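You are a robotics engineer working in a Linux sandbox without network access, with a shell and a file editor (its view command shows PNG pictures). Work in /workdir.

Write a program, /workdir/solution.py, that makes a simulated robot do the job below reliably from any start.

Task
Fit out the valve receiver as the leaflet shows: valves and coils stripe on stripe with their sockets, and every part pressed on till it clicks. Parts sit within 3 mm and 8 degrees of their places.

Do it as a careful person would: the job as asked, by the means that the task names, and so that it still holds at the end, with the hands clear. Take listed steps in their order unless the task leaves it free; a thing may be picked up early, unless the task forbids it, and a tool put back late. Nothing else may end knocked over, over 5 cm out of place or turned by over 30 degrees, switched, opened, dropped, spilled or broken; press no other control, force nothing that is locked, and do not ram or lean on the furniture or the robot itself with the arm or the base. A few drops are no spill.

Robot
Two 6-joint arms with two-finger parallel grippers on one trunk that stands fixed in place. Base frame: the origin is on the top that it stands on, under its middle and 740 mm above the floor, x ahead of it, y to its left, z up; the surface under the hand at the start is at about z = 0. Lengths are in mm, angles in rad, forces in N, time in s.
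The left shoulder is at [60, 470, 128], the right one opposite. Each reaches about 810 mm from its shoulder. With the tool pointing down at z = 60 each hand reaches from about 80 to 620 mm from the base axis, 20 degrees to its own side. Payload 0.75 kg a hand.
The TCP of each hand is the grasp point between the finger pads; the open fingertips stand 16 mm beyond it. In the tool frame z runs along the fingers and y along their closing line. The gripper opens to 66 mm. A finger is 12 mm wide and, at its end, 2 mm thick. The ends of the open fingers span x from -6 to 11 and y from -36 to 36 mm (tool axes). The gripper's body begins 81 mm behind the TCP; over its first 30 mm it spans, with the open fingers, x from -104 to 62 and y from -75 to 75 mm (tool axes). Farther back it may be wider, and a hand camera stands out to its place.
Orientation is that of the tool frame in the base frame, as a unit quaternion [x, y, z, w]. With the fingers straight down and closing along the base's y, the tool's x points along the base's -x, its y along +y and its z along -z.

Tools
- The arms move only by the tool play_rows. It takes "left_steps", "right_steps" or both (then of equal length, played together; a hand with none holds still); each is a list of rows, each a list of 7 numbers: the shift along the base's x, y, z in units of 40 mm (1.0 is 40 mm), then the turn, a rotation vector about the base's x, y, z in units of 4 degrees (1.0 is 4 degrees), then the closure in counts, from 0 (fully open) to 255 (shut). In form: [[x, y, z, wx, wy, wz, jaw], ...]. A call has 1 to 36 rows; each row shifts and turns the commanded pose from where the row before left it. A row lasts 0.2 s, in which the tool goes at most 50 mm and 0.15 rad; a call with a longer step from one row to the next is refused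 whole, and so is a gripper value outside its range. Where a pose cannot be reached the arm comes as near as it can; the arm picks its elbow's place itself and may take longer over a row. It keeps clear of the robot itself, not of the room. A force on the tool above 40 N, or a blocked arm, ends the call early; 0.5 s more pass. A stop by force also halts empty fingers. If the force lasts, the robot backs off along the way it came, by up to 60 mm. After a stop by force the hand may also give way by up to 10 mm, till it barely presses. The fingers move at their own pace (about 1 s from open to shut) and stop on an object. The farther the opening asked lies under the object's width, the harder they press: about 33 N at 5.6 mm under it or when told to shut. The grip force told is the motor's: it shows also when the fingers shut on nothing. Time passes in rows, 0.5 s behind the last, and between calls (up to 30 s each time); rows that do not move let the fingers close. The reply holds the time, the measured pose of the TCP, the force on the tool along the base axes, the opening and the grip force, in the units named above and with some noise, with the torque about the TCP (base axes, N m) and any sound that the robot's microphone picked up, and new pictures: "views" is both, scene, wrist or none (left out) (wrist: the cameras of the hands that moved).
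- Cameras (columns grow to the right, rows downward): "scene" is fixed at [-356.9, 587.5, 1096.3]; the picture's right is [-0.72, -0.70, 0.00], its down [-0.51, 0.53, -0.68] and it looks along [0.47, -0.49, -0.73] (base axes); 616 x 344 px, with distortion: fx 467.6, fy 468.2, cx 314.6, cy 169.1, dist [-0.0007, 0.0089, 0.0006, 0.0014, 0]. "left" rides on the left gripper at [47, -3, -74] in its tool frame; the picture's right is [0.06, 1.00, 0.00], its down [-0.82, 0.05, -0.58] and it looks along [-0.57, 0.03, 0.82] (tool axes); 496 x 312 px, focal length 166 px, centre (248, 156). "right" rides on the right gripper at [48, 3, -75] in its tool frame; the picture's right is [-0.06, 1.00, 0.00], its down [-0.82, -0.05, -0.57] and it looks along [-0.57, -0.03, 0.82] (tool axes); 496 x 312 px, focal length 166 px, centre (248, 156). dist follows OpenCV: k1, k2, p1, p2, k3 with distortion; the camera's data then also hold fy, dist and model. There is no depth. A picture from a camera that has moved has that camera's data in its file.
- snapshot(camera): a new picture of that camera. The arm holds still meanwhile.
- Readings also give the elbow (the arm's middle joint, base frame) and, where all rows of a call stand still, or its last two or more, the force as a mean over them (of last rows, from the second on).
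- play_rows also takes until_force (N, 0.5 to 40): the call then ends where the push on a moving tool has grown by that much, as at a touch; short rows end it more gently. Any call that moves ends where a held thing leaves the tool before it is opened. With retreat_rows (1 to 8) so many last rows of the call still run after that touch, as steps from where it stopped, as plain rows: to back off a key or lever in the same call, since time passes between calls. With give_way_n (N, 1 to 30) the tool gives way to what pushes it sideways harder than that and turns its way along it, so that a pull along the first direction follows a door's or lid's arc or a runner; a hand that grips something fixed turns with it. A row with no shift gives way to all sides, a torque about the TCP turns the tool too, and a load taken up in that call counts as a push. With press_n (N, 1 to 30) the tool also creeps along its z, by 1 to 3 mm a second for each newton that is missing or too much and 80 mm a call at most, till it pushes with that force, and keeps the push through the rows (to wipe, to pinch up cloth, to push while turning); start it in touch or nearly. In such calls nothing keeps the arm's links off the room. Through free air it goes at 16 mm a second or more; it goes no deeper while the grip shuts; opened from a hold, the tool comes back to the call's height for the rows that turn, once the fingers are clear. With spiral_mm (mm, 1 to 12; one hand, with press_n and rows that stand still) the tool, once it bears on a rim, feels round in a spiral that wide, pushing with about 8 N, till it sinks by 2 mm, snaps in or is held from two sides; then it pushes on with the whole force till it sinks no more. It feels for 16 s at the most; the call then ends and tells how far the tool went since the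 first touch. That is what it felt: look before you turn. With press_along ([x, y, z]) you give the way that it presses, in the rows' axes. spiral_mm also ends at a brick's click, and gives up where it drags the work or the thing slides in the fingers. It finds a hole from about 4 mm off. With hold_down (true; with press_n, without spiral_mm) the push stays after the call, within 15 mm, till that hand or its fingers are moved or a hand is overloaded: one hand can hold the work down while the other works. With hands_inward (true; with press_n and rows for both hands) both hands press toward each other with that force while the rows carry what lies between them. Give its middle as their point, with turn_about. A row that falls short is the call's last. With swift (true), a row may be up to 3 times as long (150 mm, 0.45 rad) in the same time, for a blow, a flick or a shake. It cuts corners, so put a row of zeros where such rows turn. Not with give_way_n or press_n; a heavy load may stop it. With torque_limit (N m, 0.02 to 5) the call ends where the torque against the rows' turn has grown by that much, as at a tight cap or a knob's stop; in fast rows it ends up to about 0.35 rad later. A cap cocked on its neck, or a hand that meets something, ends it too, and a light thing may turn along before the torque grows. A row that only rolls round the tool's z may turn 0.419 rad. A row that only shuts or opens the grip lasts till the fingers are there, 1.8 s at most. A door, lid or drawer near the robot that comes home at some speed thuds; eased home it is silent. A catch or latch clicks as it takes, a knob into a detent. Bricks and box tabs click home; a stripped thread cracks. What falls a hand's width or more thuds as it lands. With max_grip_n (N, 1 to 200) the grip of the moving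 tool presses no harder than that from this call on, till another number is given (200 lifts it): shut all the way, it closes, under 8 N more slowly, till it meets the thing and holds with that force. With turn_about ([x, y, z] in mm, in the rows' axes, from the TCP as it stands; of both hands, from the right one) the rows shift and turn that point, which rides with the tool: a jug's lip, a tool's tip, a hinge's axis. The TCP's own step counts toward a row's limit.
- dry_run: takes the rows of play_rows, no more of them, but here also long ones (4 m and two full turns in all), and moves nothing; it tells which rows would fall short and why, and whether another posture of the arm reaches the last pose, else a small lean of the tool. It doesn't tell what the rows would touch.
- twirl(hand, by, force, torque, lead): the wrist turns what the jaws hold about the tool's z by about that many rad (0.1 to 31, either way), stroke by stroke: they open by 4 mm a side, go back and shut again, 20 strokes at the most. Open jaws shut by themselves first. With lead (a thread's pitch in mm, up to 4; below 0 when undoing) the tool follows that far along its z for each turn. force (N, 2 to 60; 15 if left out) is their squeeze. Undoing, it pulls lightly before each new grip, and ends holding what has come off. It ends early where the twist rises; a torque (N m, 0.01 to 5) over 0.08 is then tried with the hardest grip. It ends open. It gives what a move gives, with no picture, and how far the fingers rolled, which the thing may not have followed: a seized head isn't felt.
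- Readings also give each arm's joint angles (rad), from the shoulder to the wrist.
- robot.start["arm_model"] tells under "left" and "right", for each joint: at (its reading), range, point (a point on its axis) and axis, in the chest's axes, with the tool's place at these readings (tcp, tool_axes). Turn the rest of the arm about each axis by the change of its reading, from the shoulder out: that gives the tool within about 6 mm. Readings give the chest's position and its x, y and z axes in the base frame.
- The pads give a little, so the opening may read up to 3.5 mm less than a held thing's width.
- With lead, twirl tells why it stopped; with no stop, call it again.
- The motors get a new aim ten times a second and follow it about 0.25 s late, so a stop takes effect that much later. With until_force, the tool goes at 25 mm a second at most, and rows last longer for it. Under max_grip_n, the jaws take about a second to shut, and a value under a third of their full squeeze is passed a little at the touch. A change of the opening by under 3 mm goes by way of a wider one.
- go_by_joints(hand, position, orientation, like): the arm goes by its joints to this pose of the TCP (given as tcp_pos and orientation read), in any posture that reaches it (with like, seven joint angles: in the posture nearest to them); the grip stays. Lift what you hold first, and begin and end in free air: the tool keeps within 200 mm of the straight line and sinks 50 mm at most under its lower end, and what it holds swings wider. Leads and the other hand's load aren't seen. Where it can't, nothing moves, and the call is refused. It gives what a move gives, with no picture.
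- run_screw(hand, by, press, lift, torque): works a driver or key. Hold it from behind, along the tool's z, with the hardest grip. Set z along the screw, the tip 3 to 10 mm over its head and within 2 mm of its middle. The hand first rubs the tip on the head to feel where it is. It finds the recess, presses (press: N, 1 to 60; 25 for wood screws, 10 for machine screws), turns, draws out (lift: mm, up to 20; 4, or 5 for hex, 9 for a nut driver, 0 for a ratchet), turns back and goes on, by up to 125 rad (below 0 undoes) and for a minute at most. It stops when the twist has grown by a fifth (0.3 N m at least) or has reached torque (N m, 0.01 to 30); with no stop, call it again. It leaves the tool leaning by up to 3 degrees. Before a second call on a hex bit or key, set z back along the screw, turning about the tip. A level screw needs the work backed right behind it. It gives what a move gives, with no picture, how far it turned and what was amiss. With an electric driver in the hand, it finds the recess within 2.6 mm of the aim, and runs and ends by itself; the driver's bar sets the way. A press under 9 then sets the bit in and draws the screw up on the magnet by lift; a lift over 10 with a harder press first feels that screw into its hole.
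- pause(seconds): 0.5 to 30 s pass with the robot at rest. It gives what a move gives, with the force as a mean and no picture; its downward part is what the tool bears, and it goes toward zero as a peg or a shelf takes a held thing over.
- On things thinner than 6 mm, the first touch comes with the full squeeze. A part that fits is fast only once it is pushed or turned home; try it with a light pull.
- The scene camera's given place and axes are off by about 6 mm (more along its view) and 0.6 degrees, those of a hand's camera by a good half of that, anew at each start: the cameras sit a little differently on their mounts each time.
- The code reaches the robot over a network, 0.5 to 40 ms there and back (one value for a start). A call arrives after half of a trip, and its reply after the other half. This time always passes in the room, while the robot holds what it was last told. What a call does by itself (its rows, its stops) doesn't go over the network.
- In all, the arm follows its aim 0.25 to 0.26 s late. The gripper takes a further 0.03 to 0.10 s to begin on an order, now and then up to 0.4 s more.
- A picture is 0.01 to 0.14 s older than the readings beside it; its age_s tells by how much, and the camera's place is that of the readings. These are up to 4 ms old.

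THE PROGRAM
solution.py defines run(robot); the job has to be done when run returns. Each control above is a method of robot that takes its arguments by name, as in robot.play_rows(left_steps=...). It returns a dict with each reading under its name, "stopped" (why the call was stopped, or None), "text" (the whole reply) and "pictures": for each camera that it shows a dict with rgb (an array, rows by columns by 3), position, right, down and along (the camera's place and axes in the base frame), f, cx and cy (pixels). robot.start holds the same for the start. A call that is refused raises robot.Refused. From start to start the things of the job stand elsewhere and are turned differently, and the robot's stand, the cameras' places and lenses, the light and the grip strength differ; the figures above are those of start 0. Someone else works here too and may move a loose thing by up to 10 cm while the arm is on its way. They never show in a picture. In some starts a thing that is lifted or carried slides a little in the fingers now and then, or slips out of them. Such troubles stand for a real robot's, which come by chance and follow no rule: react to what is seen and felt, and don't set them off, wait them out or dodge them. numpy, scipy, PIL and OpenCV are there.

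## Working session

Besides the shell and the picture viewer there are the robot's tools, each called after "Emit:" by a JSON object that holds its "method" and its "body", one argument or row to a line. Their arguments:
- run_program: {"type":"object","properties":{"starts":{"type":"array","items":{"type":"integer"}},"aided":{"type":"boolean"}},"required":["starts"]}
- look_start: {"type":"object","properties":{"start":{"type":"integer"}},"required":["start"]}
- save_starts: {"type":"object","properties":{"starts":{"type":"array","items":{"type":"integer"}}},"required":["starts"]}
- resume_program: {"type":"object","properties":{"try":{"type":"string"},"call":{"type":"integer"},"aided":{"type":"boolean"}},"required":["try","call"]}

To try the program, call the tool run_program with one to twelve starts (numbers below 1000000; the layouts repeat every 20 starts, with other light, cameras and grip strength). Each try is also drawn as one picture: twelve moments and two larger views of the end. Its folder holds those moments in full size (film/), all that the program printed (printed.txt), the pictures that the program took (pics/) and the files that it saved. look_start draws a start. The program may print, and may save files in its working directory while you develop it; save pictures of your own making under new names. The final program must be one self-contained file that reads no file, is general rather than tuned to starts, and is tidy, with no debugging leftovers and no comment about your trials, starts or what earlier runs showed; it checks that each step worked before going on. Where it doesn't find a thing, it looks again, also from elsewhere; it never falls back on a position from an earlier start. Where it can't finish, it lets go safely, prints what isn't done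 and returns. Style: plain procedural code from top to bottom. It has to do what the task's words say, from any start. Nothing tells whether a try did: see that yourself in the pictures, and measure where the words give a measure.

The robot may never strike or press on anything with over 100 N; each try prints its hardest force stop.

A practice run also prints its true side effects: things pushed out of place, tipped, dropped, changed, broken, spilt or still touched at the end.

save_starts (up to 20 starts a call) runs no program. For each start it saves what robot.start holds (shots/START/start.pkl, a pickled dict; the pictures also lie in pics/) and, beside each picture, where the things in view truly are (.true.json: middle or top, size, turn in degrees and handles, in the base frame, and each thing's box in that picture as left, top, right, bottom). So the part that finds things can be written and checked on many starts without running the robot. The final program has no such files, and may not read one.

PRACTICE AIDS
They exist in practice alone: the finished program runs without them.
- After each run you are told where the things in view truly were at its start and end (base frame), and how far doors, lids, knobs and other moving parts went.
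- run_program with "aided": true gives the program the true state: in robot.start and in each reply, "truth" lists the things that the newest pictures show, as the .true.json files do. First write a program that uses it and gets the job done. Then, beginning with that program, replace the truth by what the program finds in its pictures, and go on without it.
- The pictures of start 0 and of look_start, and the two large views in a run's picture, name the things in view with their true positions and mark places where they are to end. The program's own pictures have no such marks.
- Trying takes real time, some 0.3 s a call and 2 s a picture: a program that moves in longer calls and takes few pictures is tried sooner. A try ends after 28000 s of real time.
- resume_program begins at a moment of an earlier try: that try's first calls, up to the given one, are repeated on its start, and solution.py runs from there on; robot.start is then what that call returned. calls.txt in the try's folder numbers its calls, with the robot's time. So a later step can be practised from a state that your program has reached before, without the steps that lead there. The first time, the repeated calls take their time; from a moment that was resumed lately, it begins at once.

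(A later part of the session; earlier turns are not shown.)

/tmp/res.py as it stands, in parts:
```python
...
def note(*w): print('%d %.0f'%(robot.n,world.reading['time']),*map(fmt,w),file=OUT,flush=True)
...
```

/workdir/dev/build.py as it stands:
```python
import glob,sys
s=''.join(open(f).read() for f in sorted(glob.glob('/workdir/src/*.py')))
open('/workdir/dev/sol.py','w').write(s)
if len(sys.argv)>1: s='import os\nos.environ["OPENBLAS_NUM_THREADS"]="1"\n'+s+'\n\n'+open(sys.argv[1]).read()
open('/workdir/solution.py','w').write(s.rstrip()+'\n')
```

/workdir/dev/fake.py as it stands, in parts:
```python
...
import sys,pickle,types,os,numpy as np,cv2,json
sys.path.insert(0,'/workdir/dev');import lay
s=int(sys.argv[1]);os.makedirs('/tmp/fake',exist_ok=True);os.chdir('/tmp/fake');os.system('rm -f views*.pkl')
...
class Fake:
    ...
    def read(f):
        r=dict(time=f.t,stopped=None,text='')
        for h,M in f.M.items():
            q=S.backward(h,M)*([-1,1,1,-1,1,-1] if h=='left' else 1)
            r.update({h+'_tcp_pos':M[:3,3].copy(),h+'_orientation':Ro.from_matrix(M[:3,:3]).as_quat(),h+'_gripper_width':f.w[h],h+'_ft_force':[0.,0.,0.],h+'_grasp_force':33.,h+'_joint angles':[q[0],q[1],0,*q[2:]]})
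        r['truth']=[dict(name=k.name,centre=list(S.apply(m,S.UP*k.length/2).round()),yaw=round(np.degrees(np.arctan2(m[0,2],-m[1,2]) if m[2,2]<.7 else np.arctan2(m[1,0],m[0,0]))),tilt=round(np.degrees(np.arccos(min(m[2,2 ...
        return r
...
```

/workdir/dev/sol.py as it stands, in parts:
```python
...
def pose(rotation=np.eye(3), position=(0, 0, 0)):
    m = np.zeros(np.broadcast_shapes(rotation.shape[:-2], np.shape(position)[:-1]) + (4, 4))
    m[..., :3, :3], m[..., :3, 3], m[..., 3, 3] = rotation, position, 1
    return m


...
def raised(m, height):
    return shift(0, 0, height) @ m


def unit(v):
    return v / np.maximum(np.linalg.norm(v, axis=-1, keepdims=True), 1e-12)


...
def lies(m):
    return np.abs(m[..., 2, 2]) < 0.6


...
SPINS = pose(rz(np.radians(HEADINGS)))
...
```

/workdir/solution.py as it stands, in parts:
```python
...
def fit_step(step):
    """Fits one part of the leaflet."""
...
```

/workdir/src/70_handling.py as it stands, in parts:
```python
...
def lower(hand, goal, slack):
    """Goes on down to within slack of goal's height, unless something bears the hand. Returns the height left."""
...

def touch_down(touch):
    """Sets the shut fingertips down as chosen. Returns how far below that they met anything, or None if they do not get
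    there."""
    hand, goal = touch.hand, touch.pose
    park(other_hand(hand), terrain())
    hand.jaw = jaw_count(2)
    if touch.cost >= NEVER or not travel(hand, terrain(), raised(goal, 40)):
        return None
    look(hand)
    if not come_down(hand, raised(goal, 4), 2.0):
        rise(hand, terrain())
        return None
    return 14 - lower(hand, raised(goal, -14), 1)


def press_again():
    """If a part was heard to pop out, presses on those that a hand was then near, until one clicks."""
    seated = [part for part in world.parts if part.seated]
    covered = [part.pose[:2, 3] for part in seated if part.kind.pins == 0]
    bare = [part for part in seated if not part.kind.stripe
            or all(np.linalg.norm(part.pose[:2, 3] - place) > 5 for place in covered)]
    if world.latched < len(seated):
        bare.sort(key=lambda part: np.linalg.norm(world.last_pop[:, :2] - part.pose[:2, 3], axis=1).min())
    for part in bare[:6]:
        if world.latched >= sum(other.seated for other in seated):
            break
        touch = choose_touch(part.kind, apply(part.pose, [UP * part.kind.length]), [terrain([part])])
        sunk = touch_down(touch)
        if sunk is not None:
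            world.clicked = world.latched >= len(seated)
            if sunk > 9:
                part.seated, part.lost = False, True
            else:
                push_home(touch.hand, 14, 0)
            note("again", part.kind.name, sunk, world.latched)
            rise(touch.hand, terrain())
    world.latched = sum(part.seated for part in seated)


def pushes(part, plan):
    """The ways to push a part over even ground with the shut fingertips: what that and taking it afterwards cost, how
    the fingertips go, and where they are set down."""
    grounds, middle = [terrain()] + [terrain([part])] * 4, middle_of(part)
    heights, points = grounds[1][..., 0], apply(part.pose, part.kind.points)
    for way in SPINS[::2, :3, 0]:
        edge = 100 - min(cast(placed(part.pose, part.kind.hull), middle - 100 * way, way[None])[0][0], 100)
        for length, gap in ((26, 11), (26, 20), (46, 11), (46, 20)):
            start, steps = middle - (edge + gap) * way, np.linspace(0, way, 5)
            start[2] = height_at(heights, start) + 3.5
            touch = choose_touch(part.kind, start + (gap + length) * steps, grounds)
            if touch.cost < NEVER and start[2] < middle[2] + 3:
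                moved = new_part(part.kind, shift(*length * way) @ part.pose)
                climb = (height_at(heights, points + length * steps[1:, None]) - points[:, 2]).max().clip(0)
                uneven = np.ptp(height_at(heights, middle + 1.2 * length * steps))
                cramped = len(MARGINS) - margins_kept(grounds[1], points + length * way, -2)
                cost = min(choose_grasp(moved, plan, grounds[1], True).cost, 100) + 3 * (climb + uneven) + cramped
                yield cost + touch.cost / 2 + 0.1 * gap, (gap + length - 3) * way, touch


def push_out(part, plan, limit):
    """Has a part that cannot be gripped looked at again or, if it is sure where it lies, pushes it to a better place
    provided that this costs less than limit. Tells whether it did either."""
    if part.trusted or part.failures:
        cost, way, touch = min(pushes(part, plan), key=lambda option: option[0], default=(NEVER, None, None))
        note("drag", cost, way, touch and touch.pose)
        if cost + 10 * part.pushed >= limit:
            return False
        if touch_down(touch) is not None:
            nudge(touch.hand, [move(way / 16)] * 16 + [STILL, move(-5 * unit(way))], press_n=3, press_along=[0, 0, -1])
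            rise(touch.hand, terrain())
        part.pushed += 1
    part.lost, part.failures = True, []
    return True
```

```bash
cd /workdir; cat src/20_things.py src/30_arms.py; cat src/60_planning.py
```

```text
# ---------------------------------------------------------------- the receiver, from the middle of its work board

BOARD_TOP, DECK, SOCKET_TOP, HOLDER_TOP, RING_TOP, RING_FOOT = 9.0, 59.0, 74.3, 71.2, 24.3, 11.0
SOCKETS = {"V1": (58, 116), "RED": (58, 52), "V2": (58, -12), "GREEN": (0, 84), "OUTPUT": (-2, 14), "RECT": (-8, -56)}
HOLDERS = {"BLUE": (-62, 40), "YELLOW": (-62, -16)}
SHAFTS = {"GAIN": (-58, 112), "TUNE": (-58, -100)}
RINGS = [(-5, 190), (-5, 255), (-5, -186), (-5, -252), (98, -184), (98, -250)]
SLOTS = [(-100, -252), (-100, -186)]
TABLE = [box(-150, 900, -900, 900, -40, 0, (165, 158, 140))]
PAPER = (165, 161, 152)
LEAFLET = [box(0, 193, -210, 210, 0, 4, PAPER)] + placed(pose(ry(np.radians(27)), (10.5, 0, 2)),
                                                         [box(0, 1, -210, 210, 0, 297, PAPER)])


def receiver_solids():
    """The board with its rings and slots, and the bare chassis."""
    wood, wood_side = (145, 114, 80), (60, 46, 33)
    solids = [box(-158, 158, -287.5, 287.5, 0, BOARD_TOP, (110, 85, 58), (58, 80, 100)),
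              box(-87.2, 87.2, -144, 144, BOARD_TOP, DECK, (42, 47, 48), (98, 103, 99)),
              box(22.3, 81.6, -137.6, -68.6, DECK, 120, (25, 25, 25), (42, 42, 42)),
              cone(-16, -123.7, DECK, 101.4, 13, 13, (75, 75, 73), (125, 125, 122)),
              box(-155.6, -146, -55.2, 55.2, BOARD_TOP, BOARD_TOP + 0.2, (185, 185, 175))]
    for x, y in SOCKETS.values():
        solids += [cone(x, y, DECK, SOCKET_TOP, 17.5, 17.5, (32, 21, 16), (70, 48, 40)),
                   cone(x, y, SOCKET_TOP, SOCKET_TOP + 0.1, 3.9, 3.9, (10, 8, 8)),
                   cone(x - 14.1, y, SOCKET_TOP, SOCKET_TOP + 0.2, 1.9, 1.9, (190, 185, 175)),
                   box(x - 17.9, x - 17, y - 1.7, y + 1.7, DECK + 1.5, SOCKET_TOP - 1.2, (140, 138, 130))]
    for (x, y), label in zip(HOLDERS.values(), ((48, 66, 115), (165, 128, 45))):
        solids += [box(x - 7.6, x + 7.6, y - 15, y + 15, DECK, HOLDER_TOP, (105, 100, 90), (215, 212, 197)),
                   box(x - 17, x - 11, y - 15, y + 15, DECK, DECK + 0.2, label)]
    for x, y in SHAFTS.values():
        solids += [cone(x, y, DECK, DECK + 4.6, 6.3, 6.3, (55, 46, 27), (110, 86, 40)),
                   cone(x, y, DECK + 4.6, DECK + 20.5, 2.6, 2.6, (72, 68, 60), (135, 135, 133))]
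    for x, y in RINGS:
        solids += [cone(x, y, BOARD_TOP, RING_TOP, 14.9, 14.9, wood_side, wood),
                   cone(x, y, RING_TOP, RING_TOP + 0.1, 11.4, 11.4, (45, 41, 35))]
    for x, y in SLOTS:
        solids += [box(x + d - 3.5, x + d + 3.5, y - 15, y + 15, BOARD_TOP, 20.7, wood_side, wood) for d in (-5.4, 5.4)]
    return solids


# ---------------------------------------------------------------- the parts: foot at the origin, stripe towards -y

BLACK, STEEL, COPPER = (32, 31, 30), (140, 140, 138), (100, 50, 18)


def lathe(profile, side, top=None):
    return [cone(0, 0, z0, z1, r0, r1, side, top) for (z0, r0), (z1, r1) in zip(profile, profile[1:]) if z1 > z0]


def octal_base(radius, colour):
    return lathe([(14.7, radius), (30.6, radius)], colour) + lathe([(1, 3.7), (14.7, 3.7)], colour)


def electrodes(low, high, width, depth, mica):
    discs = [cone(0, 0, z - 0.2, z + 0.2, mica, mica, (95, 95, 92)) for z in (low, high)]
    return discs + [box(-width / 2, width / 2, -depth / 2, depth / 2, low, high, (35, 35, 37))]


def new_kind(name, solids, hull, holds, **traits):
    """holds: heights and widths at which to grip. entry: the way from the first touch to the seat. stripe: its radius.
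    symmetry: the turn after which it fits again. bite: how far the fingertips may pass its axis when it lies.
    berth: the room to leave round it once it is seated, if a brush unseats it."""
    points = np.vstack([skin(s, 12) for s in hull])
    usual = dict(stripe=None, symmetry=360, turn_step=15, entry=13, bite=12, best_slant=24, best_height=22, berth=[],
                 pins=14.7, length=points[:, 2].max(), widest=2 * points[:, 0].max(), lying=points[:, 1].max())
    return Record(name=name, solids=solids, hull=hull, points=points, holds=holds, **{**usual, **traits})


def small_valve():
    solids = (octal_base(15.25, BLACK) + lathe([(30.6, 14.2), (70.8, 14.1), (75.5, 12.8)], GLASS)
              + electrodes(41.2, 66.5, 12.7, 7, 9) + lathe([(75.5, 12.7), (79.6, 9.3), (82.1, 3.7)], (60, 62, 63)))
    hull = lathe([(0, 10), (14, 10), (14, 15), (30, 15), (30, 14), (72, 14), (82, 7)], BLACK)
    return new_kind("small valve", solids, hull, [(24.5, 30), (38, 28), (52, 28), (65, 28)], stripe=15.7)


def tall_valve():
    bulb = [(30.6, 15.3), (50, 20), (64, 22.2), (78, 20), (91, 15.3), (102, 14.4)]
    solids = (octal_base(16.6, (75, 36, 28)) + lathe(bulb, GLASS) + electrodes(40.8, 82.2, 20, 10, 13.1)
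              + lathe([(102, 14.3), (109, 10.5), (112, 5)], (60, 62, 63)))
    hull = lathe([(0, 10), (14, 10), (14, 16.5), (34, 16.5)] + bulb[1:4] + [(102, 15), (112, 8)], BLACK)
    return new_kind("tall valve", solids, hull, [(24, 33), (64, 44), (97, 32)], stripe=17)


def metal_valve():
    body = [(30.6, 16.5), (33.7, 16.5), (33.7, 12.9), (81, 12.9), (84.3, 10.8)]
    hull = lathe([(0, 10), (14, 10), (14, 15), (30.6, 15)] + body, BLACK)
    return new_kind("black metal valve", octal_base(15.3, BLACK) + lathe(body, BLACK), hull,
                    [(23.5, 30.3), (46, 26), (60, 26), (73, 26)], stripe=15.7, best_height=55)


def coil(name, colour, winding):
    solids = (octal_base(15.3, colour) + lathe([(30.6, 15), (78, 15), (78, 16.8), (80.3, 16.8)], colour)
              + lathe([(z, 15.4) for z in winding], COPPER))
    hull = lathe([(0, 10), (14, 10), (14, 15), (77, 15), (77, 16.5), (80, 16.5)], BLACK)
    return new_kind(name, solids, hull, [(24.5, 30), (37, 30), (52, 30), (66, 30)], stripe=15.7)


def crystal(name, colour):
    solids = [box(-10.1, 10.1, -4.8, 4.8, 10.2, 38.8, colour), box(-7.8, 7.8, -5, 5, 16.4, 35.1, MIRROR)]
    solids += [cone(x, 0, 0.3, 10.2, 0.8, 0.8, MIRROR) for x in (-6.2, 6.2)]
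    return new_kind(name, solids, [solids[0], box(-7, 7, -2, 2, 0, 10)], [(18, 20), (24, 20), (31, 20)],
                    symmetry=180, turn_step=90, pins=10.2, entry=9.5, bite=3.2, best_slant=45, best_height=24)


def can():
    solids = lathe([(0, 21.1), (91.5, 21.1), (93, 19.5)], MIRROR)
    return new_kind("screening can", solids, solids, [(22, 42), (38, 42), (54, 42), (70, 42)], symmetry=15, entry=86,
                    pins=0, best_slant=32, best_height=50, berth=lathe([(0, 24), (99, 24)], MIRROR))


def knob():
    body = lathe([(0, 15), (17, 14.7), (21, 12.3)], BLACK)
    return new_kind("fluted knob", body + lathe([(21, 8.5), (21.2, 8.5)], STEEL), body, [(10, 30)], symmetry=15,
                    entry=14, pins=0.1, best_slant=20, best_height=7)


KINDS = {kind.name: kind for kind in (
    small_valve(), can(), coil("green coil", (28, 85, 42), (37.5, 47)), coil("red coil", (140, 36, 32), (37.2, 55.2)),
    metal_valve(), tall_valve(), crystal("yellow crystal", (165, 132, 50)), crystal("blue crystal", (30, 44, 100)),
    knob())}

# the leaflet's steps: which kind goes where, and how high its foot then is
STEPS = [("small valve", SOCKETS["V1"], 61), ("small valve", SOCKETS["V2"], 61),
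         ("screening can", SOCKETS["V1"], 59), ("screening can", SOCKETS["V2"], 59),
         ("red coil", SOCKETS["RED"], 61), ("green coil", SOCKETS["GREEN"], 61),
         ("tall valve", SOCKETS["OUTPUT"], 61), ("black metal valve", SOCKETS["RECT"], 61),
         ("yellow crystal", HOLDERS["YELLOW"], 61.7), ("blue crystal", HOLDERS["BLUE"], 61.7),
         ("fluted knob", SHAFTS["GAIN"], 65.8), ("fluted knob", SHAFTS["TUNE"], 65.8)]


def new_part(kind, m):
    """evidence: for a stripe at each degree round it. promise, ends: how sure its pose is, and which end is which."""
    return Record(kind=kind, pose=m, stripe=0.0, evidence=np.zeros(360), views=[], hand=None, seated=False,
                  lost=False, trusted=False, promise=0.0, ends=0.0, failures=[], second_thoughts=0, pushed=0)


# ---------------------------------------------------------------- arms

SHOULDERS = {"left": np.array([60.0, 470, 128]), "right": np.array([60.0, -470, 128])}
JOINT_SIGNS = {"left": np.array([-1, 1, 1, -1, 1, -1]), "right": np.ones(6)}
UPPER_ARM, FOREARM, HAND_LENGTH = np.array([59.55, 0, 300]), 300.0, 199.75
JOINT_LOW = np.array([-2.6, -1.7, 0.55, -2.9, 0.3, -2.95])
JOINT_HIGH = np.array([2.6, 1.17, 2.75, 2.9, 2.13, 2.95])
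JOINT_PLAY = np.array([0.004, 0.014, 0.009, 0.004, 0.0045, 0.0045])
JOINT_STIFFNESS = np.array([100e3, 240e3, 380e3, 70e3, 110e3, 9e3])
FULL_OPENING, ELBOW_ROOM, SWOOP, STILL = 66.0, 100.0, 24.0, np.zeros(6)
HAND_BODY = [box(-32, 30, -75, 75, -116, -81), box(34, 62, -14, 14, -97, -71),
             box(-110, -58, -22, 22, -146, -97), box(-38, 38, -38, 38, -215, -116)]
BODY_POINTS = np.vstack([skin(s, 22) for s in HAND_BODY])
# cross-sections of a finger: z, x from and to, y from and to beyond half the opening
FINGER = np.array([[16, -3, 10, 0, 2.5], [8, -6, 11, 0.7, 5.5], [0, -8, 13, 1.5, 9], [-12, -12, 15, 2.7, 14],
                   [-26, -16, 18, 4, 19.5], [-39, -21, 21, 5.5, 25], [-48, -25, 27, 6.5, 27],
                   [-58, -25, 25, 7.5, 28], [-70, -23, 21, 8, 28]])
FINGER_POINTS = np.array([(x, y, z) for z, x0, x1, y0, y1 in FINGER for x in (x0, (x0 + x1) / 2, x1)
                          for y in (y0, y1)])

robot = None
world = Record(reading={}, clicked=False, hands={}, parts=[], missing=[name for name, _, _ in STEPS], board=None,
               receiver=[], fixtures=[], heights=None, latched=0, last_pop=None)


def forward(side, q):
    upper = rz(q[..., 0]) @ ry(q[..., 1])
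    fore = upper @ ry(q[..., 2])
    rotation = fore @ rz(q[..., 3]) @ ry(q[..., 4]) @ rz(q[..., 5])
    return pose(rotation, SHOULDERS[side] + upper @ UPPER_ARM + fore[..., 2] * FOREARM + rotation[..., 2] * HAND_LENGTH)


def backward(side, m):
    """Joint angles (elbow up) for tool poses; the elbow is straight where the arm is too short."""
    x, y, z = np.moveaxis(m[..., :3, 3] - HAND_LENGTH * m[..., :3, 2] - SHOULDERS[side], -1, 0)
    upper, crank = np.linalg.norm(UPPER_ARM), np.arctan2(UPPER_ARM[0], UPPER_ARM[2])
    cosine = np.clip((x * x + y * y + z * z - upper ** 2 - FOREARM ** 2) / (2 * upper * FOREARM), -1, 1)
    waist, bend = np.arctan2(y, x), np.arccos(cosine)
    shoulder = np.arctan2(np.hypot(x, y), z) - crank - np.arctan2(FOREARM * np.sin(bend), upper + FOREARM * cosine)
    w = ry(-shoulder - bend - crank) @ rz(-waist) @ m[..., :3, :3]
    return np.stack([waist, shoulder, bend + crank, np.arctan2(w[..., 1, 2], w[..., 0, 2]),
                     np.arccos(np.clip(w[..., 2, 2], -1, 1)), np.arctan2(w[..., 2, 1], -w[..., 2, 0])], -1)


def tool_pose(reading, side):
    quaternion = unit(np.array(reading[side + "_orientation"]))
    half = np.arctan2(np.linalg.norm(quaternion[:3]), quaternion[3])
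    return pose(turn(2 * half * unit(quaternion[:3])), reading[side + "_tcp_pos"])


def jacobian(side, q):
    """How the tool is nudged by each joint."""
    upper, fore = rz(q[0]) @ ry(q[1]), rz(q[0]) @ ry(q[1] + q[2])
    tip = forward(side, q)
    axes = np.array([UP, upper[:, 1], upper[:, 1], fore[:, 2], (fore @ rz(q[3]))[:, 1], tip[:3, 2]])
    wrist = tip[:3, 3] - HAND_LENGTH * tip[:3, 2]
    points = np.array([SHOULDERS[side]] * 2 + [SHOULDERS[side] + upper @ UPPER_ARM] + [wrist] * 3)
    return np.vstack([axes.T, np.cross(axes, tip[:3, 3] - points).T])


def read_joints(hand):
    """The joint angles, refined by the more exact reading of the tool's position."""
    q = np.delete(world.reading[hand.side + "_joint angles"], 2) * JOINT_SIGNS[hand.side]
    weight = np.array([1, 1, 1, 0.008, 0.008, 0.008])
    slope = jacobian(hand.side, q) * weight[:, None]
    miss = difference(tool_pose(world.reading, hand.side), forward(hand.side, q)) * weight
    return q + np.linalg.solve(slope.T @ slope + np.eye(6), slope.T @ miss)


def opening(hand):
    return world.reading[hand.side + "_gripper_width"]


def base_error(hand, errors):
    return nudged(shift(*SHOULDERS[hand.side]), errors[6:12]) @ shift(*-SHOULDERS[hand.side])


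def tool_at(hand, q, errors=None):
    """Where the tool truly is at these readings. errors: of the joints, the arm's base and the camera's mount."""
    errors = hand.errors if errors is None else errors
    return base_error(hand, errors) @ forward(hand.side, q + errors[:6])


def tool(hand):
    return tool_at(hand, read_joints(hand))


def mount(hand, errors=None):
    return nudged(hand.mount, (hand.errors if errors is None else errors)[12:])


def joints_for(hand, m):
    """The readings at which the tool truly is at m."""
    return backward(hand.side, inverse(base_error(hand, hand.errors)) @ m) - hand.errors[:6]


def leeway(q):
    """How far the joints are from the ends of their ranges, and the elbow from leaning too far out towards a wall."""
    behind = np.minimum(UPPER_ARM[0] * np.cos(q[..., 1]) + UPPER_ARM[2] * np.sin(q[..., 1]), 0)
    elbow = (ELBOW_ROOM + behind * np.abs(np.sin(q[..., 0]))) / 150
    return np.minimum(np.minimum(q - JOINT_LOW, JOINT_HIGH - q).min(-1), elbow)


def finger_points(width):
    one = FINGER_POINTS + np.multiply.outer(width, [[0, 0.5, 0]])
    return np.concatenate([one, one * [1, -1, 1]], -2)


def jaw_count(width):
    return float(np.clip(255 * (1 - width / FULL_OPENING), 0, 255))


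def take_reply(reply):
    """Keeps the readings, and counts the parts that are heard to snap in or to pop out."""
    world.reading = {**world.reading, "stopped": None, **reply}
    for sound in str(reply.get("heard")).split(","):
        change = ("snap" in sound or "click" in sound) - ("pop" in sound)
        if change:
            world.latched, world.clicked = world.latched + change, change > 0
        if change < 0:
            world.last_pop = np.array([reply[side + "_tcp_pos"] for side in SHOULDERS])
    return world.reading


def play(hand, rows, **options):
    return take_reply(robot.play_rows(**{hand.side + "_steps": rows}, **options))


def drive(hand, path, rest=0, **options):
    """Plays a path of joint readings, leading each joint by its play so that friction does not hold it back."""
    q = read_joints(hand)
    for start in range(0, len(path), 32):
        before, slack, rows = q, hand.slack, []
        aim = forward(hand.side, q + slack)
        for target in path[start:start + 32]:
            moving = np.abs(target - q) > 0.0006
            slack = np.where(moving, np.sign(target - q) * JOINT_PLAY, slack)
            q = np.where(moving, target, q)
            step = difference(forward(hand.side, q + slack), aim)
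            aim = forward(hand.side, q + slack)
            count = int(max(np.linalg.norm(step[:3]) / 0.148, np.linalg.norm(step[3:]) / 49.5)) + 1
            rows += [[*step[3:] / 40 / count, *np.degrees(step[:3]) / 4 / count, hand.jaw]] * count
        rows += [[0, 0, 0, 0, 0, 0, hand.jaw]] * rest * (start + 32 >= len(path))
        for first in range(0, len(rows), 36):
            if play(hand, rows[first:first + 36], **options)["stopped"]:
                break
        reached = read_joints(hand)
        hand.slack = np.where(np.abs(reached - before) > 0.03, slack,
                              np.clip(slack + q - reached, -1.2 * JOINT_PLAY, 1.2 * JOINT_PLAY))
        if world.reading["stopped"]:
            return False
        q = reached
    return True


def line_path(hand, start, goal, step=25.0):
    """Joint readings along a straight line of the tool, or None if the arm cannot follow it."""
    change = difference(goal, start)
    count = int(max(np.linalg.norm(change[3:]) / step, np.linalg.norm(change[:3]) / (0.004 * step))) + 1
    path = joints_for(hand, np.array([nudged(start, change * i / count) for i in range(count + 1)]))
    return list(path[1:]) if leeway(path[1:]).min() > 0 and np.abs(np.diff(path, axis=0)).max() < 0.6 else None


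def joint_path(hand, start, goal):
    poses = forward(hand.side, np.linspace(start, goal, 7))
    steps = np.array([difference(a, b) for a, b in zip(poses, poses[1:])])
    count = int(6 * max(np.linalg.norm(steps[:, :3], axis=1).max() / 0.13,
                        np.linalg.norm(steps[:, 3:], axis=1).max() / 42)) + 1
    return list(np.linspace(start, goal, count + 1)[1:])


def move(step):
    return np.r_[0, 0, 0, step]


def nudge(hand, steps, **options):
    """Plays steps of the tool, each a turn and a shift in the base's axes."""
    rows = []
    for step in steps:
        count = int(max(np.linalg.norm(step[:3]) / 0.135, np.linalg.norm(step[3:]) / 30)) + 1
        rows += [[*step[3:] / 40 / count, *np.degrees(step[:3]) / 4 / count, hand.jaw]] * count
    return play(hand, rows, **options)


def push(hand):
    """How much more the tool is borne than when it last came down freely."""
    return world.reading[hand.side + "_ft_force"][2] - hand.idle


def outward(hand):
    return unit((tool(hand)[:3, 3] - SHOULDERS[hand.side]) * [1, 1, 0])


def draw_in(hand):
    """Bends an arm that stands stretched out, drawing its hand back at the same height."""
    if leeway(read_joints(hand)) < 0:
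        m = shift(*-100 * outward(hand)) @ tool_pose(world.reading, hand.side)
        like = np.insert(backward(hand.side, m) * JOINT_SIGNS[hand.side], 2, 0)
        take_reply(robot.go_by_joints(hand=hand.side, position=m[:3, 3].tolist(), like=like.tolist(),
                                      orientation=list(world.reading[hand.side + "_orientation"])))


def swoop(hand, goal, sway):
    """Rises and comes down again on goal; coming the same way each time, the joints' friction repeats itself. Tells
    whether the tool got near without meeting anything."""
    way = joints_for(hand, np.array([raised(tool(hand), SWOOP), raised(goal, SWOOP), goal]))
    if (way < JOINT_LOW - 0.12).any() or (way > JOINT_HIGH + 0.05).any() or np.abs(way - read_joints(hand)).max() > 0.8:
        return False
    up, aside = move(UP * SWOOP), move(np.cross(UP, outward(hand)) * sway)
    nudge(hand, [up, difference(goal, tool(hand)) + aside, -aside - up / 4] + [-up / 4] * 3 + [STILL])
    hand.slack = np.clip(np.linalg.solve(jacobian(hand.side, read_joints(hand)), -up), -JOINT_PLAY, JOINT_PLAY)
    borne = hand.idle + push(hand)
    hand.idle = min(borne, 4)
    return not world.reading["stopped"] and borne < 9 and np.linalg.norm(tool(hand)[:3, 3] - goal[:3, 3]) < 26


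def set_opening(hand, width):
    hand.jaw = jaw_count(width)
    nudge(hand, [STILL] * 2, max_grip_n=200)


# ---------------------------------------------------------------- planning grasps and regrasps

HEADINGS = np.arange(0, 360, 15)
SPINS = pose(rz(np.radians(HEADINGS)))
SLANTS = (-122, -110, -100, -80, -71, -62, -45, -25, 0, 12, 22, 32, 42, 52, 62, 68, 74, 82, 94, 102, 110, 122, 138)
SKEWS, ROLLS = (0, -14, 14, -27, 27, -36, 36), (0, -9, 9, -16, 16)
NEVER = 1000.0
ROOM_COST = np.array([NEVER, 20, 7, 3, 1, 0])
WIDE, NARROW = 18.0, 7.0
PAD = np.array([4.0, 0, 16])


def grasp_set(kind):
    """The tool's poses in the part's frame, by heading and by slant and height, and what each of the latter costs."""
    poses, choices = [], []
    skin_points = np.vstack([skin(s, 3) for s in kind.hull])
    for height, width in kind.holds:
        for slant in SLANTS:
            sine, cosine = np.abs([np.sin(np.radians(slant)), np.cos(np.radians(slant))])
            beyond = np.clip((kind.bite - 6 * cosine) / sine, -1, 3 + 6 * sine ** 2) if sine > 0.5 else 3
            m = pose(leaning(90, slant), UP * height) @ shift(*UP * beyond - PAD)
            x, y, z = apply(inverse(m), skin_points).T
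            low, high, gap = (np.interp(-z, -FINGER[:, 0], FINGER[:, i]) for i in (1, 2, 3))
            pinched = (z < 16) & (x > low) & (x < high) & (np.abs(y) > width / 2 + gap + 1.1)
            if not pinched.any() and distance(HAND_BODY, np.c_[x, y, z]).min() > 9:
                poses.append(pose(rz(-np.pi / 2)) @ m)
                choices.append((slant, height, width))
    slant, height, width = np.array(choices).T
    cost = 2.5 * (slant < 0) + 1.0 * (np.abs(slant) > 100) + 5.0 * (height > 90) + np.zeros((len(HEADINGS), 1))
    flat_on = (HEADINGS[:, None] % 180 == 0) & (kind.turn_step == 90)
    cost += NEVER * (HEADINGS[:, None] % kind.turn_step != 0) + 15 * flat_on
    width = np.where(flat_on, 2 * kind.lying, width)
    return Record(poses=SPINS[:, None] @ np.array(poses), height=height, width=width, cost=cost)


def access_cost(hands, ground, kind, poses, width, lift=38):
    """What it costs each of the hands to come down on these tool poses from lift above, round a part this wide."""
    costs = np.full((len(hands),) + poses.shape[:-2], NEVER)
    level = (np.abs(poses[..., 2, 1]) < 0.55) & (poses[..., 2, 2] < -0.1)
    some, width = poses[level], np.broadcast_to(width, level.shape)[level]
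    found = np.zeros((len(hands), len(some))) + 16 * some[:, 2, 1] ** 2
    for cost, hand in zip(found, hands):
        q, above = joints_for(hand, some), joints_for(hand, raised(some, lift))
        spare = np.minimum(leeway(q), leeway(above))
        smooth = np.abs(above - q).max(-1) < 0.3 + lift / 150
        clear = margins_kept(ground, forearm_points(hand, q), 50) == len(MARGINS)
        cost += np.where((spare > 0.02) & smooth & clear, 14 * np.maximum(0.25 - spare, 0), NEVER)
        cost += 0.6 * np.abs(q[:, 3]) + 0.2 * np.abs(q[:, 5]) + 1.5 * np.maximum(1.2 - q[:, 2], 0)
    usable = (found < NEVER).any(0)
    some, width = some[usable], width[usable]
    room = ROOM_COST[hand_room(ground, some, width + WIDE)]
    tight = room > 3
    room[tight] = np.minimum(room[tight], 3 + ROOM_COST[hand_room(ground, raised(some[tight], 0.45 * kind.bite),
                                                                  width[tight] + NARROW)])
    found[:, usable] += room
    costs[:, level] = np.minimum(found, NEVER)
    return costs


def passing_width(kind, m, width):
    """The width that the fingers must clear on their way down to a grip this wide on a part at m."""
    return np.where(lies(m), width, kind.widest)


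def seat_poses(part, seat):
    """The poses of the part's frame in which it sits rightly in this seat."""
    return seat @ pose(rz(-part.stripe)) @ SPINS[::part.kind.symmetry // 15]


def fitting_cost(hands, ground, kind, poses, seat):
    """What it costs to fit a part that is held with the tool at these poses: low, slanted, in sight of the stripe."""
    slant = np.degrees(np.arctan2(-poses[..., 2, 0], -poses[..., 2, 2]))
    height = apply(poses, PAD)[..., 2] - seat[2, 3]
    cost = 0.08 * np.abs(slant - kind.best_slant) + 0.12 * np.abs(height - kind.best_height) + NEVER * (slant < -8)
    if kind.stripe:
        aside = np.degrees(np.arccos(np.clip(poses[..., :3, 1] @ -seat[:3, 0], -1, 1)))
        cost = cost + (aside / 32) ** 2 + NEVER * (aside > 56)
    return np.minimum(cost + access_cost(hands, ground, kind, poses, kind.widest - 6, kind.entry + 32), NEVER)


def free_spots(ground, radius, count):
    """Flat places of this radius beside the chassis, well spread and as roomy as can be."""
    heights = np.ascontiguousarray(ground[..., 0])
    disc = cv2.getStructuringElement(cv2.MORPH_ELLIPSE, (2 * int(radius / CELL) + 1,) * 2)
    flat = (cv2.dilate(heights, disc) - cv2.erode(heights, disc) < 1) & (heights < BOARD_TOP + 1)
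    room = cv2.distanceTransform(np.uint8(heights < BOARD_TOP + 4), cv2.DIST_L2, 3) * CELL
    places = np.dstack(np.meshgrid(np.arange(-240, 150, 10), np.arange(-320, 321, 10))).reshape(-1, 2)
    places, handy = places + world.board[:2, 3], -0.05 * np.abs(places[:, 0] + 110)
    merit = np.where(height_at(flat, places), np.minimum(height_at(room, places), 75), 0) + handy
    spots = []
    while len(spots) < count and merit.max() > radius:
        best = places[merit.argmax()]
        spots.append(np.r_[best, height_at(heights, best)])
        merit[np.linalg.norm(places - best, axis=1) < 75] = 0
    return spots


def resting_poses(ground, kind):
    """Poses in which a part of this kind can be put down, and for each a cost by its spin about its own axis."""
    poses, costs = [], []
    if kind.stripe:
        rings = apply(world.board, [(x, y, RING_FOOT) for x, y in RINGS])
        poses += [shift(*ring) for ring in rings if height_at(ground, ring)[MARGINS.index(24) + 1] < RING_TOP + 1]
    elif kind.pins < 1:
        poses += [shift(*spot) for spot in free_spots(ground, 24, 12)]
    costs += [np.full(len(HEADINGS), 8.0)] * len(poses)
    for spot in free_spots(ground, kind.widest / 2 + 20, 5) if kind.length > kind.widest else ():
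        for heading in np.radians(HEADINGS[::3]):
            m = pose(rz(heading) @ rx(np.pi / 2), spot + UP * kind.lying) @ shift(0, 0, -kind.length / 2)
            if np.abs(height_at(ground, apply(m, kind.points))[:, :4] - spot[2]).max() < 1:
                poses.append(m)
                costs.append(np.where(HEADINGS % (180 if kind.turn_step == 90 else 15), NEVER, 13.0))
    return np.array(poses).reshape(-1, 4, 4), np.array(costs).reshape(-1, len(HEADINGS))


def make_plan(part, seat, ground):
    """What it costs to get the part into the seat from each grasp: at once, and by putting it down on the way."""
    kind, hands, spins = part.kind, list(world.hands.values()), np.arange(len(HEADINGS))
    grasps = grasp_set(kind)
    fitting = fitting_cost(hands, ground, kind, seat_poses(part, seat)[0] @ grasps.poses, seat)
    fitting = np.min([np.roll(fitting, -k, 1) for k in spins[::kind.symmetry // 15]], 0)
    rests, rest_costs = resting_poses(ground, kind)
    access = [access_cost(hands, ground, kind, m @ grasps.poses, passing_width(kind, m, grasps.width)) for m in rests]
    access = np.float32(access).reshape((-1,) + fitting.shape)[:, :, (spins[:, None] + spins) % len(spins)]
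    by_resting = NEVER
    for _ in range(3):
        held = np.float32(np.minimum(fitting, by_resting) + grasps.cost)
        resting = np.minimum((access + held[:, None]).min((1, 3, 4)), 80)
        if kind.stripe:
            resting = 0.5 * resting + 0.25 * (np.roll(resting, 1, 1) + np.roll(resting, -1, 1))
        resting = resting + rest_costs
        by_resting = (access + np.float32(resting)[:, None, :, None, None]).min((0, 2), initial=NEVER)
    return Record(grasps=grasps, fitting=fitting, by_resting=by_resting, rests=rests, resting=resting, seat=seat,
                  ground=ground, stripe=part.stripe)


def approaches(part, grasps):
    """The tool's poses from which the fingers, as they shut, turn the part into each grasp, the width that they must
    clear, and the cost: squarely, askew to a crystal or a lying part, or rolled over a lying crystal or a knob."""
    middles, upward, boxy = pose(position=np.outer(grasps.height, UP)), part.pose[2, :3], part.kind.turn_step == 90
    for roll in ROLLS if boxy and lies(part.pose) else ROLLS[:1]:
        for skew in SKEWS if boxy or lies(part.pose) else SKEWS[:1]:
            lift = upward * 0.22 * abs(roll) * (abs(upward[0]) < 0.15)
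            askew = pose(turn(upward * np.radians(skew)) @ rz(np.radians(roll)), lift)
            width = passing_width(part.kind, part.pose, grasps.width) / np.cos(np.radians(skew)) + 0.15 * abs(skew)
            cost = 0.25 * abs(skew) + 8 * (abs(skew) > 30) + 0.6 * abs(roll) + 2.5 * np.linalg.norm(lift)
            yield middles @ askew @ inverse(middles) @ grasps.poses, width, cost
    for roll in ROLLS[1:] if part.kind.length < part.kind.widest and not lies(part.pose) else ():
        askew = shift(*PAD) @ pose(rx(np.radians(roll))) @ shift(*-PAD)
        yield raised(grasps.poses @ askew, 0.15 * abs(roll)), grasps.width + 0.2 * abs(roll), 1.2 * abs(roll)


def choose_grasp(part, plan, ground, may_fit):
    """The best way to begin: its cost, its hand, the tool's pose in the part's frame, and the part's width there.
    Where there is no other, the part is taken by the very tips of the fingers."""
    hands, grasps, kind = list(world.hands.values()), plan.grasps, part.kind
    onward = grasps.cost + np.minimum(plan.by_resting, plan.fitting + NEVER * (not may_fit))
    for side, grasp in part.failures:
        onward[list(world.hands).index(side)] += 6 * np.exp(-np.abs(grasps.poses - grasp)[..., :3, :3].sum((-1, -2)))
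    best = Record(cost=np.inf)
    for shallower, penalty in ((0, 0), (0.35 * kind.bite, 35)):
        for poses, width, cost in approaches(part, grasps):
            if onward.min() + penalty + cost < best.cost:
                costs = access_cost(hands, ground, kind, raised(part.pose @ poses, shallower), width)
                costs += onward + penalty + cost
                hand, heading, choice = np.unravel_index(costs.argmin(), costs.shape)
                at = (heading, choice)
                if costs.min() < best.cost:
                    best = Record(cost=costs.min(), hand=hands[hand], approach=poses[at], passing=width[at],
                                  grasp=grasps.poses[at], width=grasps.width[at])
    return best


def choose_target(hand, plan, may_fit):
    """The best way on with the part in the hand: its cost, the pose to bring it to, and whether that is its seat."""
    part, grasp, ground = hand.held, inverse(hand.grip), plan.ground
    seats, rests = seat_poses(part, plan.seat), (plan.rests[:, None] @ SPINS).reshape(-1, 4, 4)
    fitting = fitting_cost([hand], ground, part.kind, seats @ grasp, plan.seat)[0] + NEVER * (not may_fit)
    resting = access_cost([hand], ground, part.kind, rests @ grasp, part.kind.widest)[0] + plan.resting.ravel()
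    targets = np.concatenate([seats, rests])
    costs = np.r_[fitting, resting] + np.linalg.norm(targets[:, :3, 3] - tool(hand)[:3, 3], axis=1) / 400
    return Record(cost=costs.min(), pose=targets[costs.argmin()], fits=costs.argmin() < len(seats))
```

```bash
cd /workdir; cat > /tmp/e.py <<'EOF'
import sys
sys.path.insert(0, '/workdir/dev')
p = '/workdir/src/70_handling.py'
s = open(p).read()
def sub(a, b):
    global s
    assert s.count(a) == 1, (a, s.count(a))
    s = s.replace(a, b)
sub('''def touch_down(touch):
    """Sets the shut fingertips down as chosen. Returns how far below that they met anything, or None if they do not get
    there."""''', '''def touch_down(touch, depth):
    """Sets the shut fingertips down as chosen and feels this much deeper. Returns how deep they went, or None if they
    do not get there."""''')
sub('return 14 - lower(hand, raised(goal, -14), 1)', 'return depth - lower(hand, raised(goal, -depth), 1)')
sub('sunk = touch_down(touch)', 'sunk = touch_down(touch, 14)')
sub('if touch_down(touch) is not None:', 'if touch_down(touch, -2) is not None:')
sub('''def pushes(part, plan):''', '''def sliding_ways(part):
    """The directions in which a part can be pushed without rolling away or toppling."""
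    if lies(part.pose) and part.kind.turn_step != 90:
        return np.outer([1, -1], unit(part.pose[:3, 2] * [1, 1, 0]))
    return SPINS[::2, :3, 0] if lies(part.pose) or part.kind.length < part.kind.widest else []


def pushes(part, plan):''')
sub('for way in SPINS[::2, :3, 0]:', 'for way in sliding_ways(part):')
open(p, 'w').write(s)
EOF
python3 /tmp/e.py; cat dev/stub_push.py; cat src/50_travel.py | head -170
```

```text
_ap=approaches
def approaches(part,grasps):
    A=list(_ap(part,grasps))
    return A[-2:] if part.kind.name=='fluted knob' and not lies(part.pose) and len(part.failures)<2 else A
def truth_of(part):
    T=[t for t in LAST if t['name']==part.kind.name];c=apply(TRUE(),middle_of(part))
    t=T and min(T,key=lambda t:np.linalg.norm(c-t['centre']));return t and (t['centre'],t['yaw'],t['tilt'])
LAST=[]
_look2=look
def look(hand):
    v=_look2(hand)
    if len(v.truth)>3: LAST[:]=v.truth
    return v
def fit_out():
    for step in (10,11): note('STEP',step,'knob');fit_step(step)
    rng=np.random.default_rng(int(world.board[0,3]*100))
    for name in rng.permutation(['blue crystal','small valve','red coil','yellow crystal','tall valve','black metal valve'])[:5]:
        part=[p for p in loose_parts() if p.kind.name==name][0];part.trusted=True
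        plan=make_plan(part,seat_of(steps_for(part)[-1]),terrain([part]));note('PUSH',name,middle_of(part),part.pose[:3,2]);a=middle_of(part)
        if push_out(part,plan,NEVER):
            find_lost();p=min([p for p in loose_parts() if p.kind.name==name],key=lambda p:np.linalg.norm(middle_of(p)-a));note('PUSHED',middle_of(p)-a,p.pose[:3,2],truth_of(p))
# ---------------------------------------------------------------- moving clear of things

CELL, MAP_CORNER, MAP_SIZE = 2.0, np.array([-160.0, -720.0]), (480, 720)
MARGINS = (3, 6, 10, 16, 24, 34)
TIP_NEED = np.where(finger_points(0)[:, 2] > 4, 0.8, 3.0)


def cells_of(points):
    return np.clip(((points[..., :2] - MAP_CORNER) / CELL + 0.5).astype(np.int32), 0, np.array(MAP_SIZE) - 1)


def with_solids(heights, solids):
    """The height map with these solids on it; all that lies under a solid counts as taken."""
    heights = heights.copy()
    for s in solids:
        points, patch = skin(s, 1000), np.zeros(MAP_SIZE, np.uint8)
        cv2.fillConvexPoly(patch, cv2.convexHull(np.ascontiguousarray(cells_of(points)[:, ::-1])), 1)
        np.maximum(heights, points[:, 2].max(), out=heights, where=patch > 0)
    return heights


def resting_parts(without=()):
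    return [part for part in world.parts if not part.hand and not any(part is other for other in without)]


def part_solids():
    return [s for part in resting_parts() for s in placed(part.pose, part.kind.hull)]


def terrain(without=(), more=()):
    """The height map with the parts on it, as it is and widened by each of the margins."""
    solids = [s for part in resting_parts(without)
              for s in placed(part.pose, part.kind.hull + part.kind.berth * part.seated)]
    layers = [with_solids(world.heights, solids + list(more))]
    for growth in np.diff(np.round(np.r_[0, MARGINS] / CELL - 0.1)).astype(int):
        layers.append(cv2.dilate(layers[-1], cv2.getStructuringElement(cv2.MORPH_ELLIPSE, (2 * growth + 1,) * 2)))
    return np.dstack(layers)


def height_at(ground, points):
    cells = cells_of(points)
    return ground[cells[..., 0], cells[..., 1]]


def margins_kept(ground, points, need):
    """How many of the margins each set of points keeps, with need (mm) to spare above the ground; -1 if it touches."""
    return ((points[..., 2] - need)[..., None] >= height_at(ground, points)).all(-2).sum(-1) - 1


def forearm_points(hand, q):
    along = (rz(q[..., 0]) @ ry(q[..., 1] + q[..., 2]))[..., None, :, 2]
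    return apply(tool_at(hand, q), [[0, 0, -HAND_LENGTH]]) - np.linspace(0, FOREARM, 13)[:, None] * along


def hand_room(ground, poses, width):
    """0 where the hand does not fit, 1 where it only just does, up to 5 where it has plenty of room."""
    return np.clip(np.minimum(margins_kept(ground, apply(poses, finger_points(width)), TIP_NEED) + 1,
                              margins_kept(ground, apply(poses, BODY_POINTS), 7) - 1), 0, 5)


def other_hand(hand):
    return world.hands["left" if hand.side == "right" else "right"]


def free_to_travel(hand, ground, q, margin=5):
    """Whether hand, forearm and load are clear of the ground and of the other arm at each of these readings."""
    points = [BODY_POINTS, finger_points(FULL_OPENING)]
    points += [apply(hand.grip, hand.held.kind.points)] if hand.held else []
    points, forearm = apply(tool_at(hand, q), np.vstack(points)), forearm_points(hand, q)
    free = (margins_kept(ground, points, 22) >= margin) & (margins_kept(ground, forearm, 50) > margin)
    free &= leeway(q) > -0.08
    other = other_hand(hand)
    joints = read_joints(other)
    balls = np.vstack([forearm_points(other, joints), apply(tool_at(other, joints), [[0, 0, -40], [-30, 0, -115]])])
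    own = np.concatenate([points[..., ::4, :], forearm], -2)
    return free & (np.linalg.norm(own[..., None, :] - balls, axis=-1).min((-1, -2)) > 115)


def ladder(hand, q):
    """Readings that lead up from q: straight up as far as the arm reaches, and then by its shoulder or its elbow."""
    rungs = [q]
    for _ in range(12):
        above = joints_for(hand, raised(tool_at(hand, rungs[-1]), 22))
        straight = leeway(above) > 0 and above[2] > (0.82 if len(rungs) > 2 else 0.62)
        smooth = np.abs(above - rungs[-1]).max() < 0.3
        if not (straight and smooth):
            above = rungs[-1] + [0, -0.05, 0.03 * (len(rungs) > 5), 0, 0, 0]
        if leeway(above) < min(leeway(rungs[-1]), 0):
            above = rungs[-1] + [0, 0, -0.07, 0, 0.07 * (rungs[-1][4] < JOINT_HIGH[4] - 0.07), 0]
        rungs.append(above)
    return np.array(rungs)


def route(hand, ground, start, goal, margin):
    """A path of joint readings from start to goal that goes up, across and down, no higher than needed; or None."""
    up, down = ladder(hand, start), ladder(hand, goal)
    starts, ends = (np.nonzero(free_to_travel(hand, ground, rungs, margin))[0] for rungs in (up, down))
    pairs = [(i, j) for i in starts[::2] for j in ends[::2]]
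    for i, j in sorted(pairs, key=lambda pair: (sum(pair), max(pair))):
        across = joint_path(hand, up[i], down[j])
        if free_to_travel(hand, ground, np.linspace(up[i], down[j], 2 * len(across) + 1), margin).all():
            return list(up[1:i + 1]) + across + list(down[:j][::-1])
    note("no route", margin, len(starts), len(ends), list(up[0]), list(goal))
    return None


def parking_pose(hand):
    side = np.sign(SHOULDERS[hand.side][1])
    return pose(leaning(-10 * side, 0), SHOULDERS[hand.side] + [230, -40 * side, 130])


def detour(hand, ground, start, goal):
    """A path of joint readings from start to goal by way of the parking pose; or None."""
    parked = joints_for(hand, parking_pose(hand))
    there, onward = route(hand, ground, start, parked, 3), route(hand, ground, parked, goal, 3)
    return there and onward and there + onward


def short_cut(hand, ground, m):
    """A straight path to a pose near by, if the hand has about as much room on the way as at its ends; or None."""
    path = line_path(hand, tool(hand), m, 15.0) if np.linalg.norm(m[:3, 3] - tool(hand)[:3, 3]) < 140 else None
    if path is None or hand.held:
        return None
    room = hand_room(ground, tool_at(hand, np.array([read_joints(hand)] + path)), FULL_OPENING * (1 - hand.jaw / 255))
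    return path if room.min() >= np.clip(min(room[0], room[-1]), 3, 4) else None


def travel(hand, ground, m):
    """Takes the tool to m. Tells whether it got there."""
    goal = joints_for(hand, m)
    for _ in range(2 * (leeway(goal) > -1e-6)):
        start = read_joints(hand)
        path = (short_cut(hand, ground, m) or route(hand, ground, start, goal, 5) or route(hand, ground, start, goal, 3)
                or detour(hand, ground, start, goal))
        if path is None or not drive(hand, path):
            return False
        if np.linalg.norm(tool(hand)[:3, 3] - m[:3, 3]) < 24:
            return True
        note("short", tool(hand), m)
    return False


def rise(hand, ground):
    """Lifts the hand until it is well clear of everything."""
    rungs = ladder(hand, read_joints(hand))
    free = free_to_travel(hand, ground, rungs)
    return drive(hand, list(rungs[1:max(free.argmax(), 2) + 1 if free.any() else 7]))


def slide(hand, m, step=25.0):
    """Takes the tool to m along a straight line. Tells whether it got there."""
    path = line_path(hand, tool(hand), m, step)
    return path is not None and drive(hand, path)


def park(hand, ground):
    rest = parking_pose(hand)
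    return np.linalg.norm(tool(hand)[:3, 3] - rest[:3, 3]) < 40 or travel(hand, ground, rest)
```

```bash
cd /workdir; python3 - <<'EOF'
s=open('/workdir/dev/stub_push.py').read()
s=s.replace("    for step in (10,11): note('STEP',step,'knob');fit_step(step)\n","")
s=s.replace("['blue crystal','small valve','red coil','yellow crystal','tall valve','black metal valve'])[:5]","['blue crystal','small valve','red coil','yellow crystal','tall valve','black metal valve','fluted knob','green coil'])[:6]")
s=s[s.index('def truth_of'):]
open('/workdir/dev/stub_push.py','w').write(s)
EOF
cat dev/dbg.py dev/stub_push.py > /tmp/res.py; python3 dev/build.py /tmp/res.py; python3 -c "import ast;ast.parse(open('solution.py').read())"
```

```text
(no output)
```

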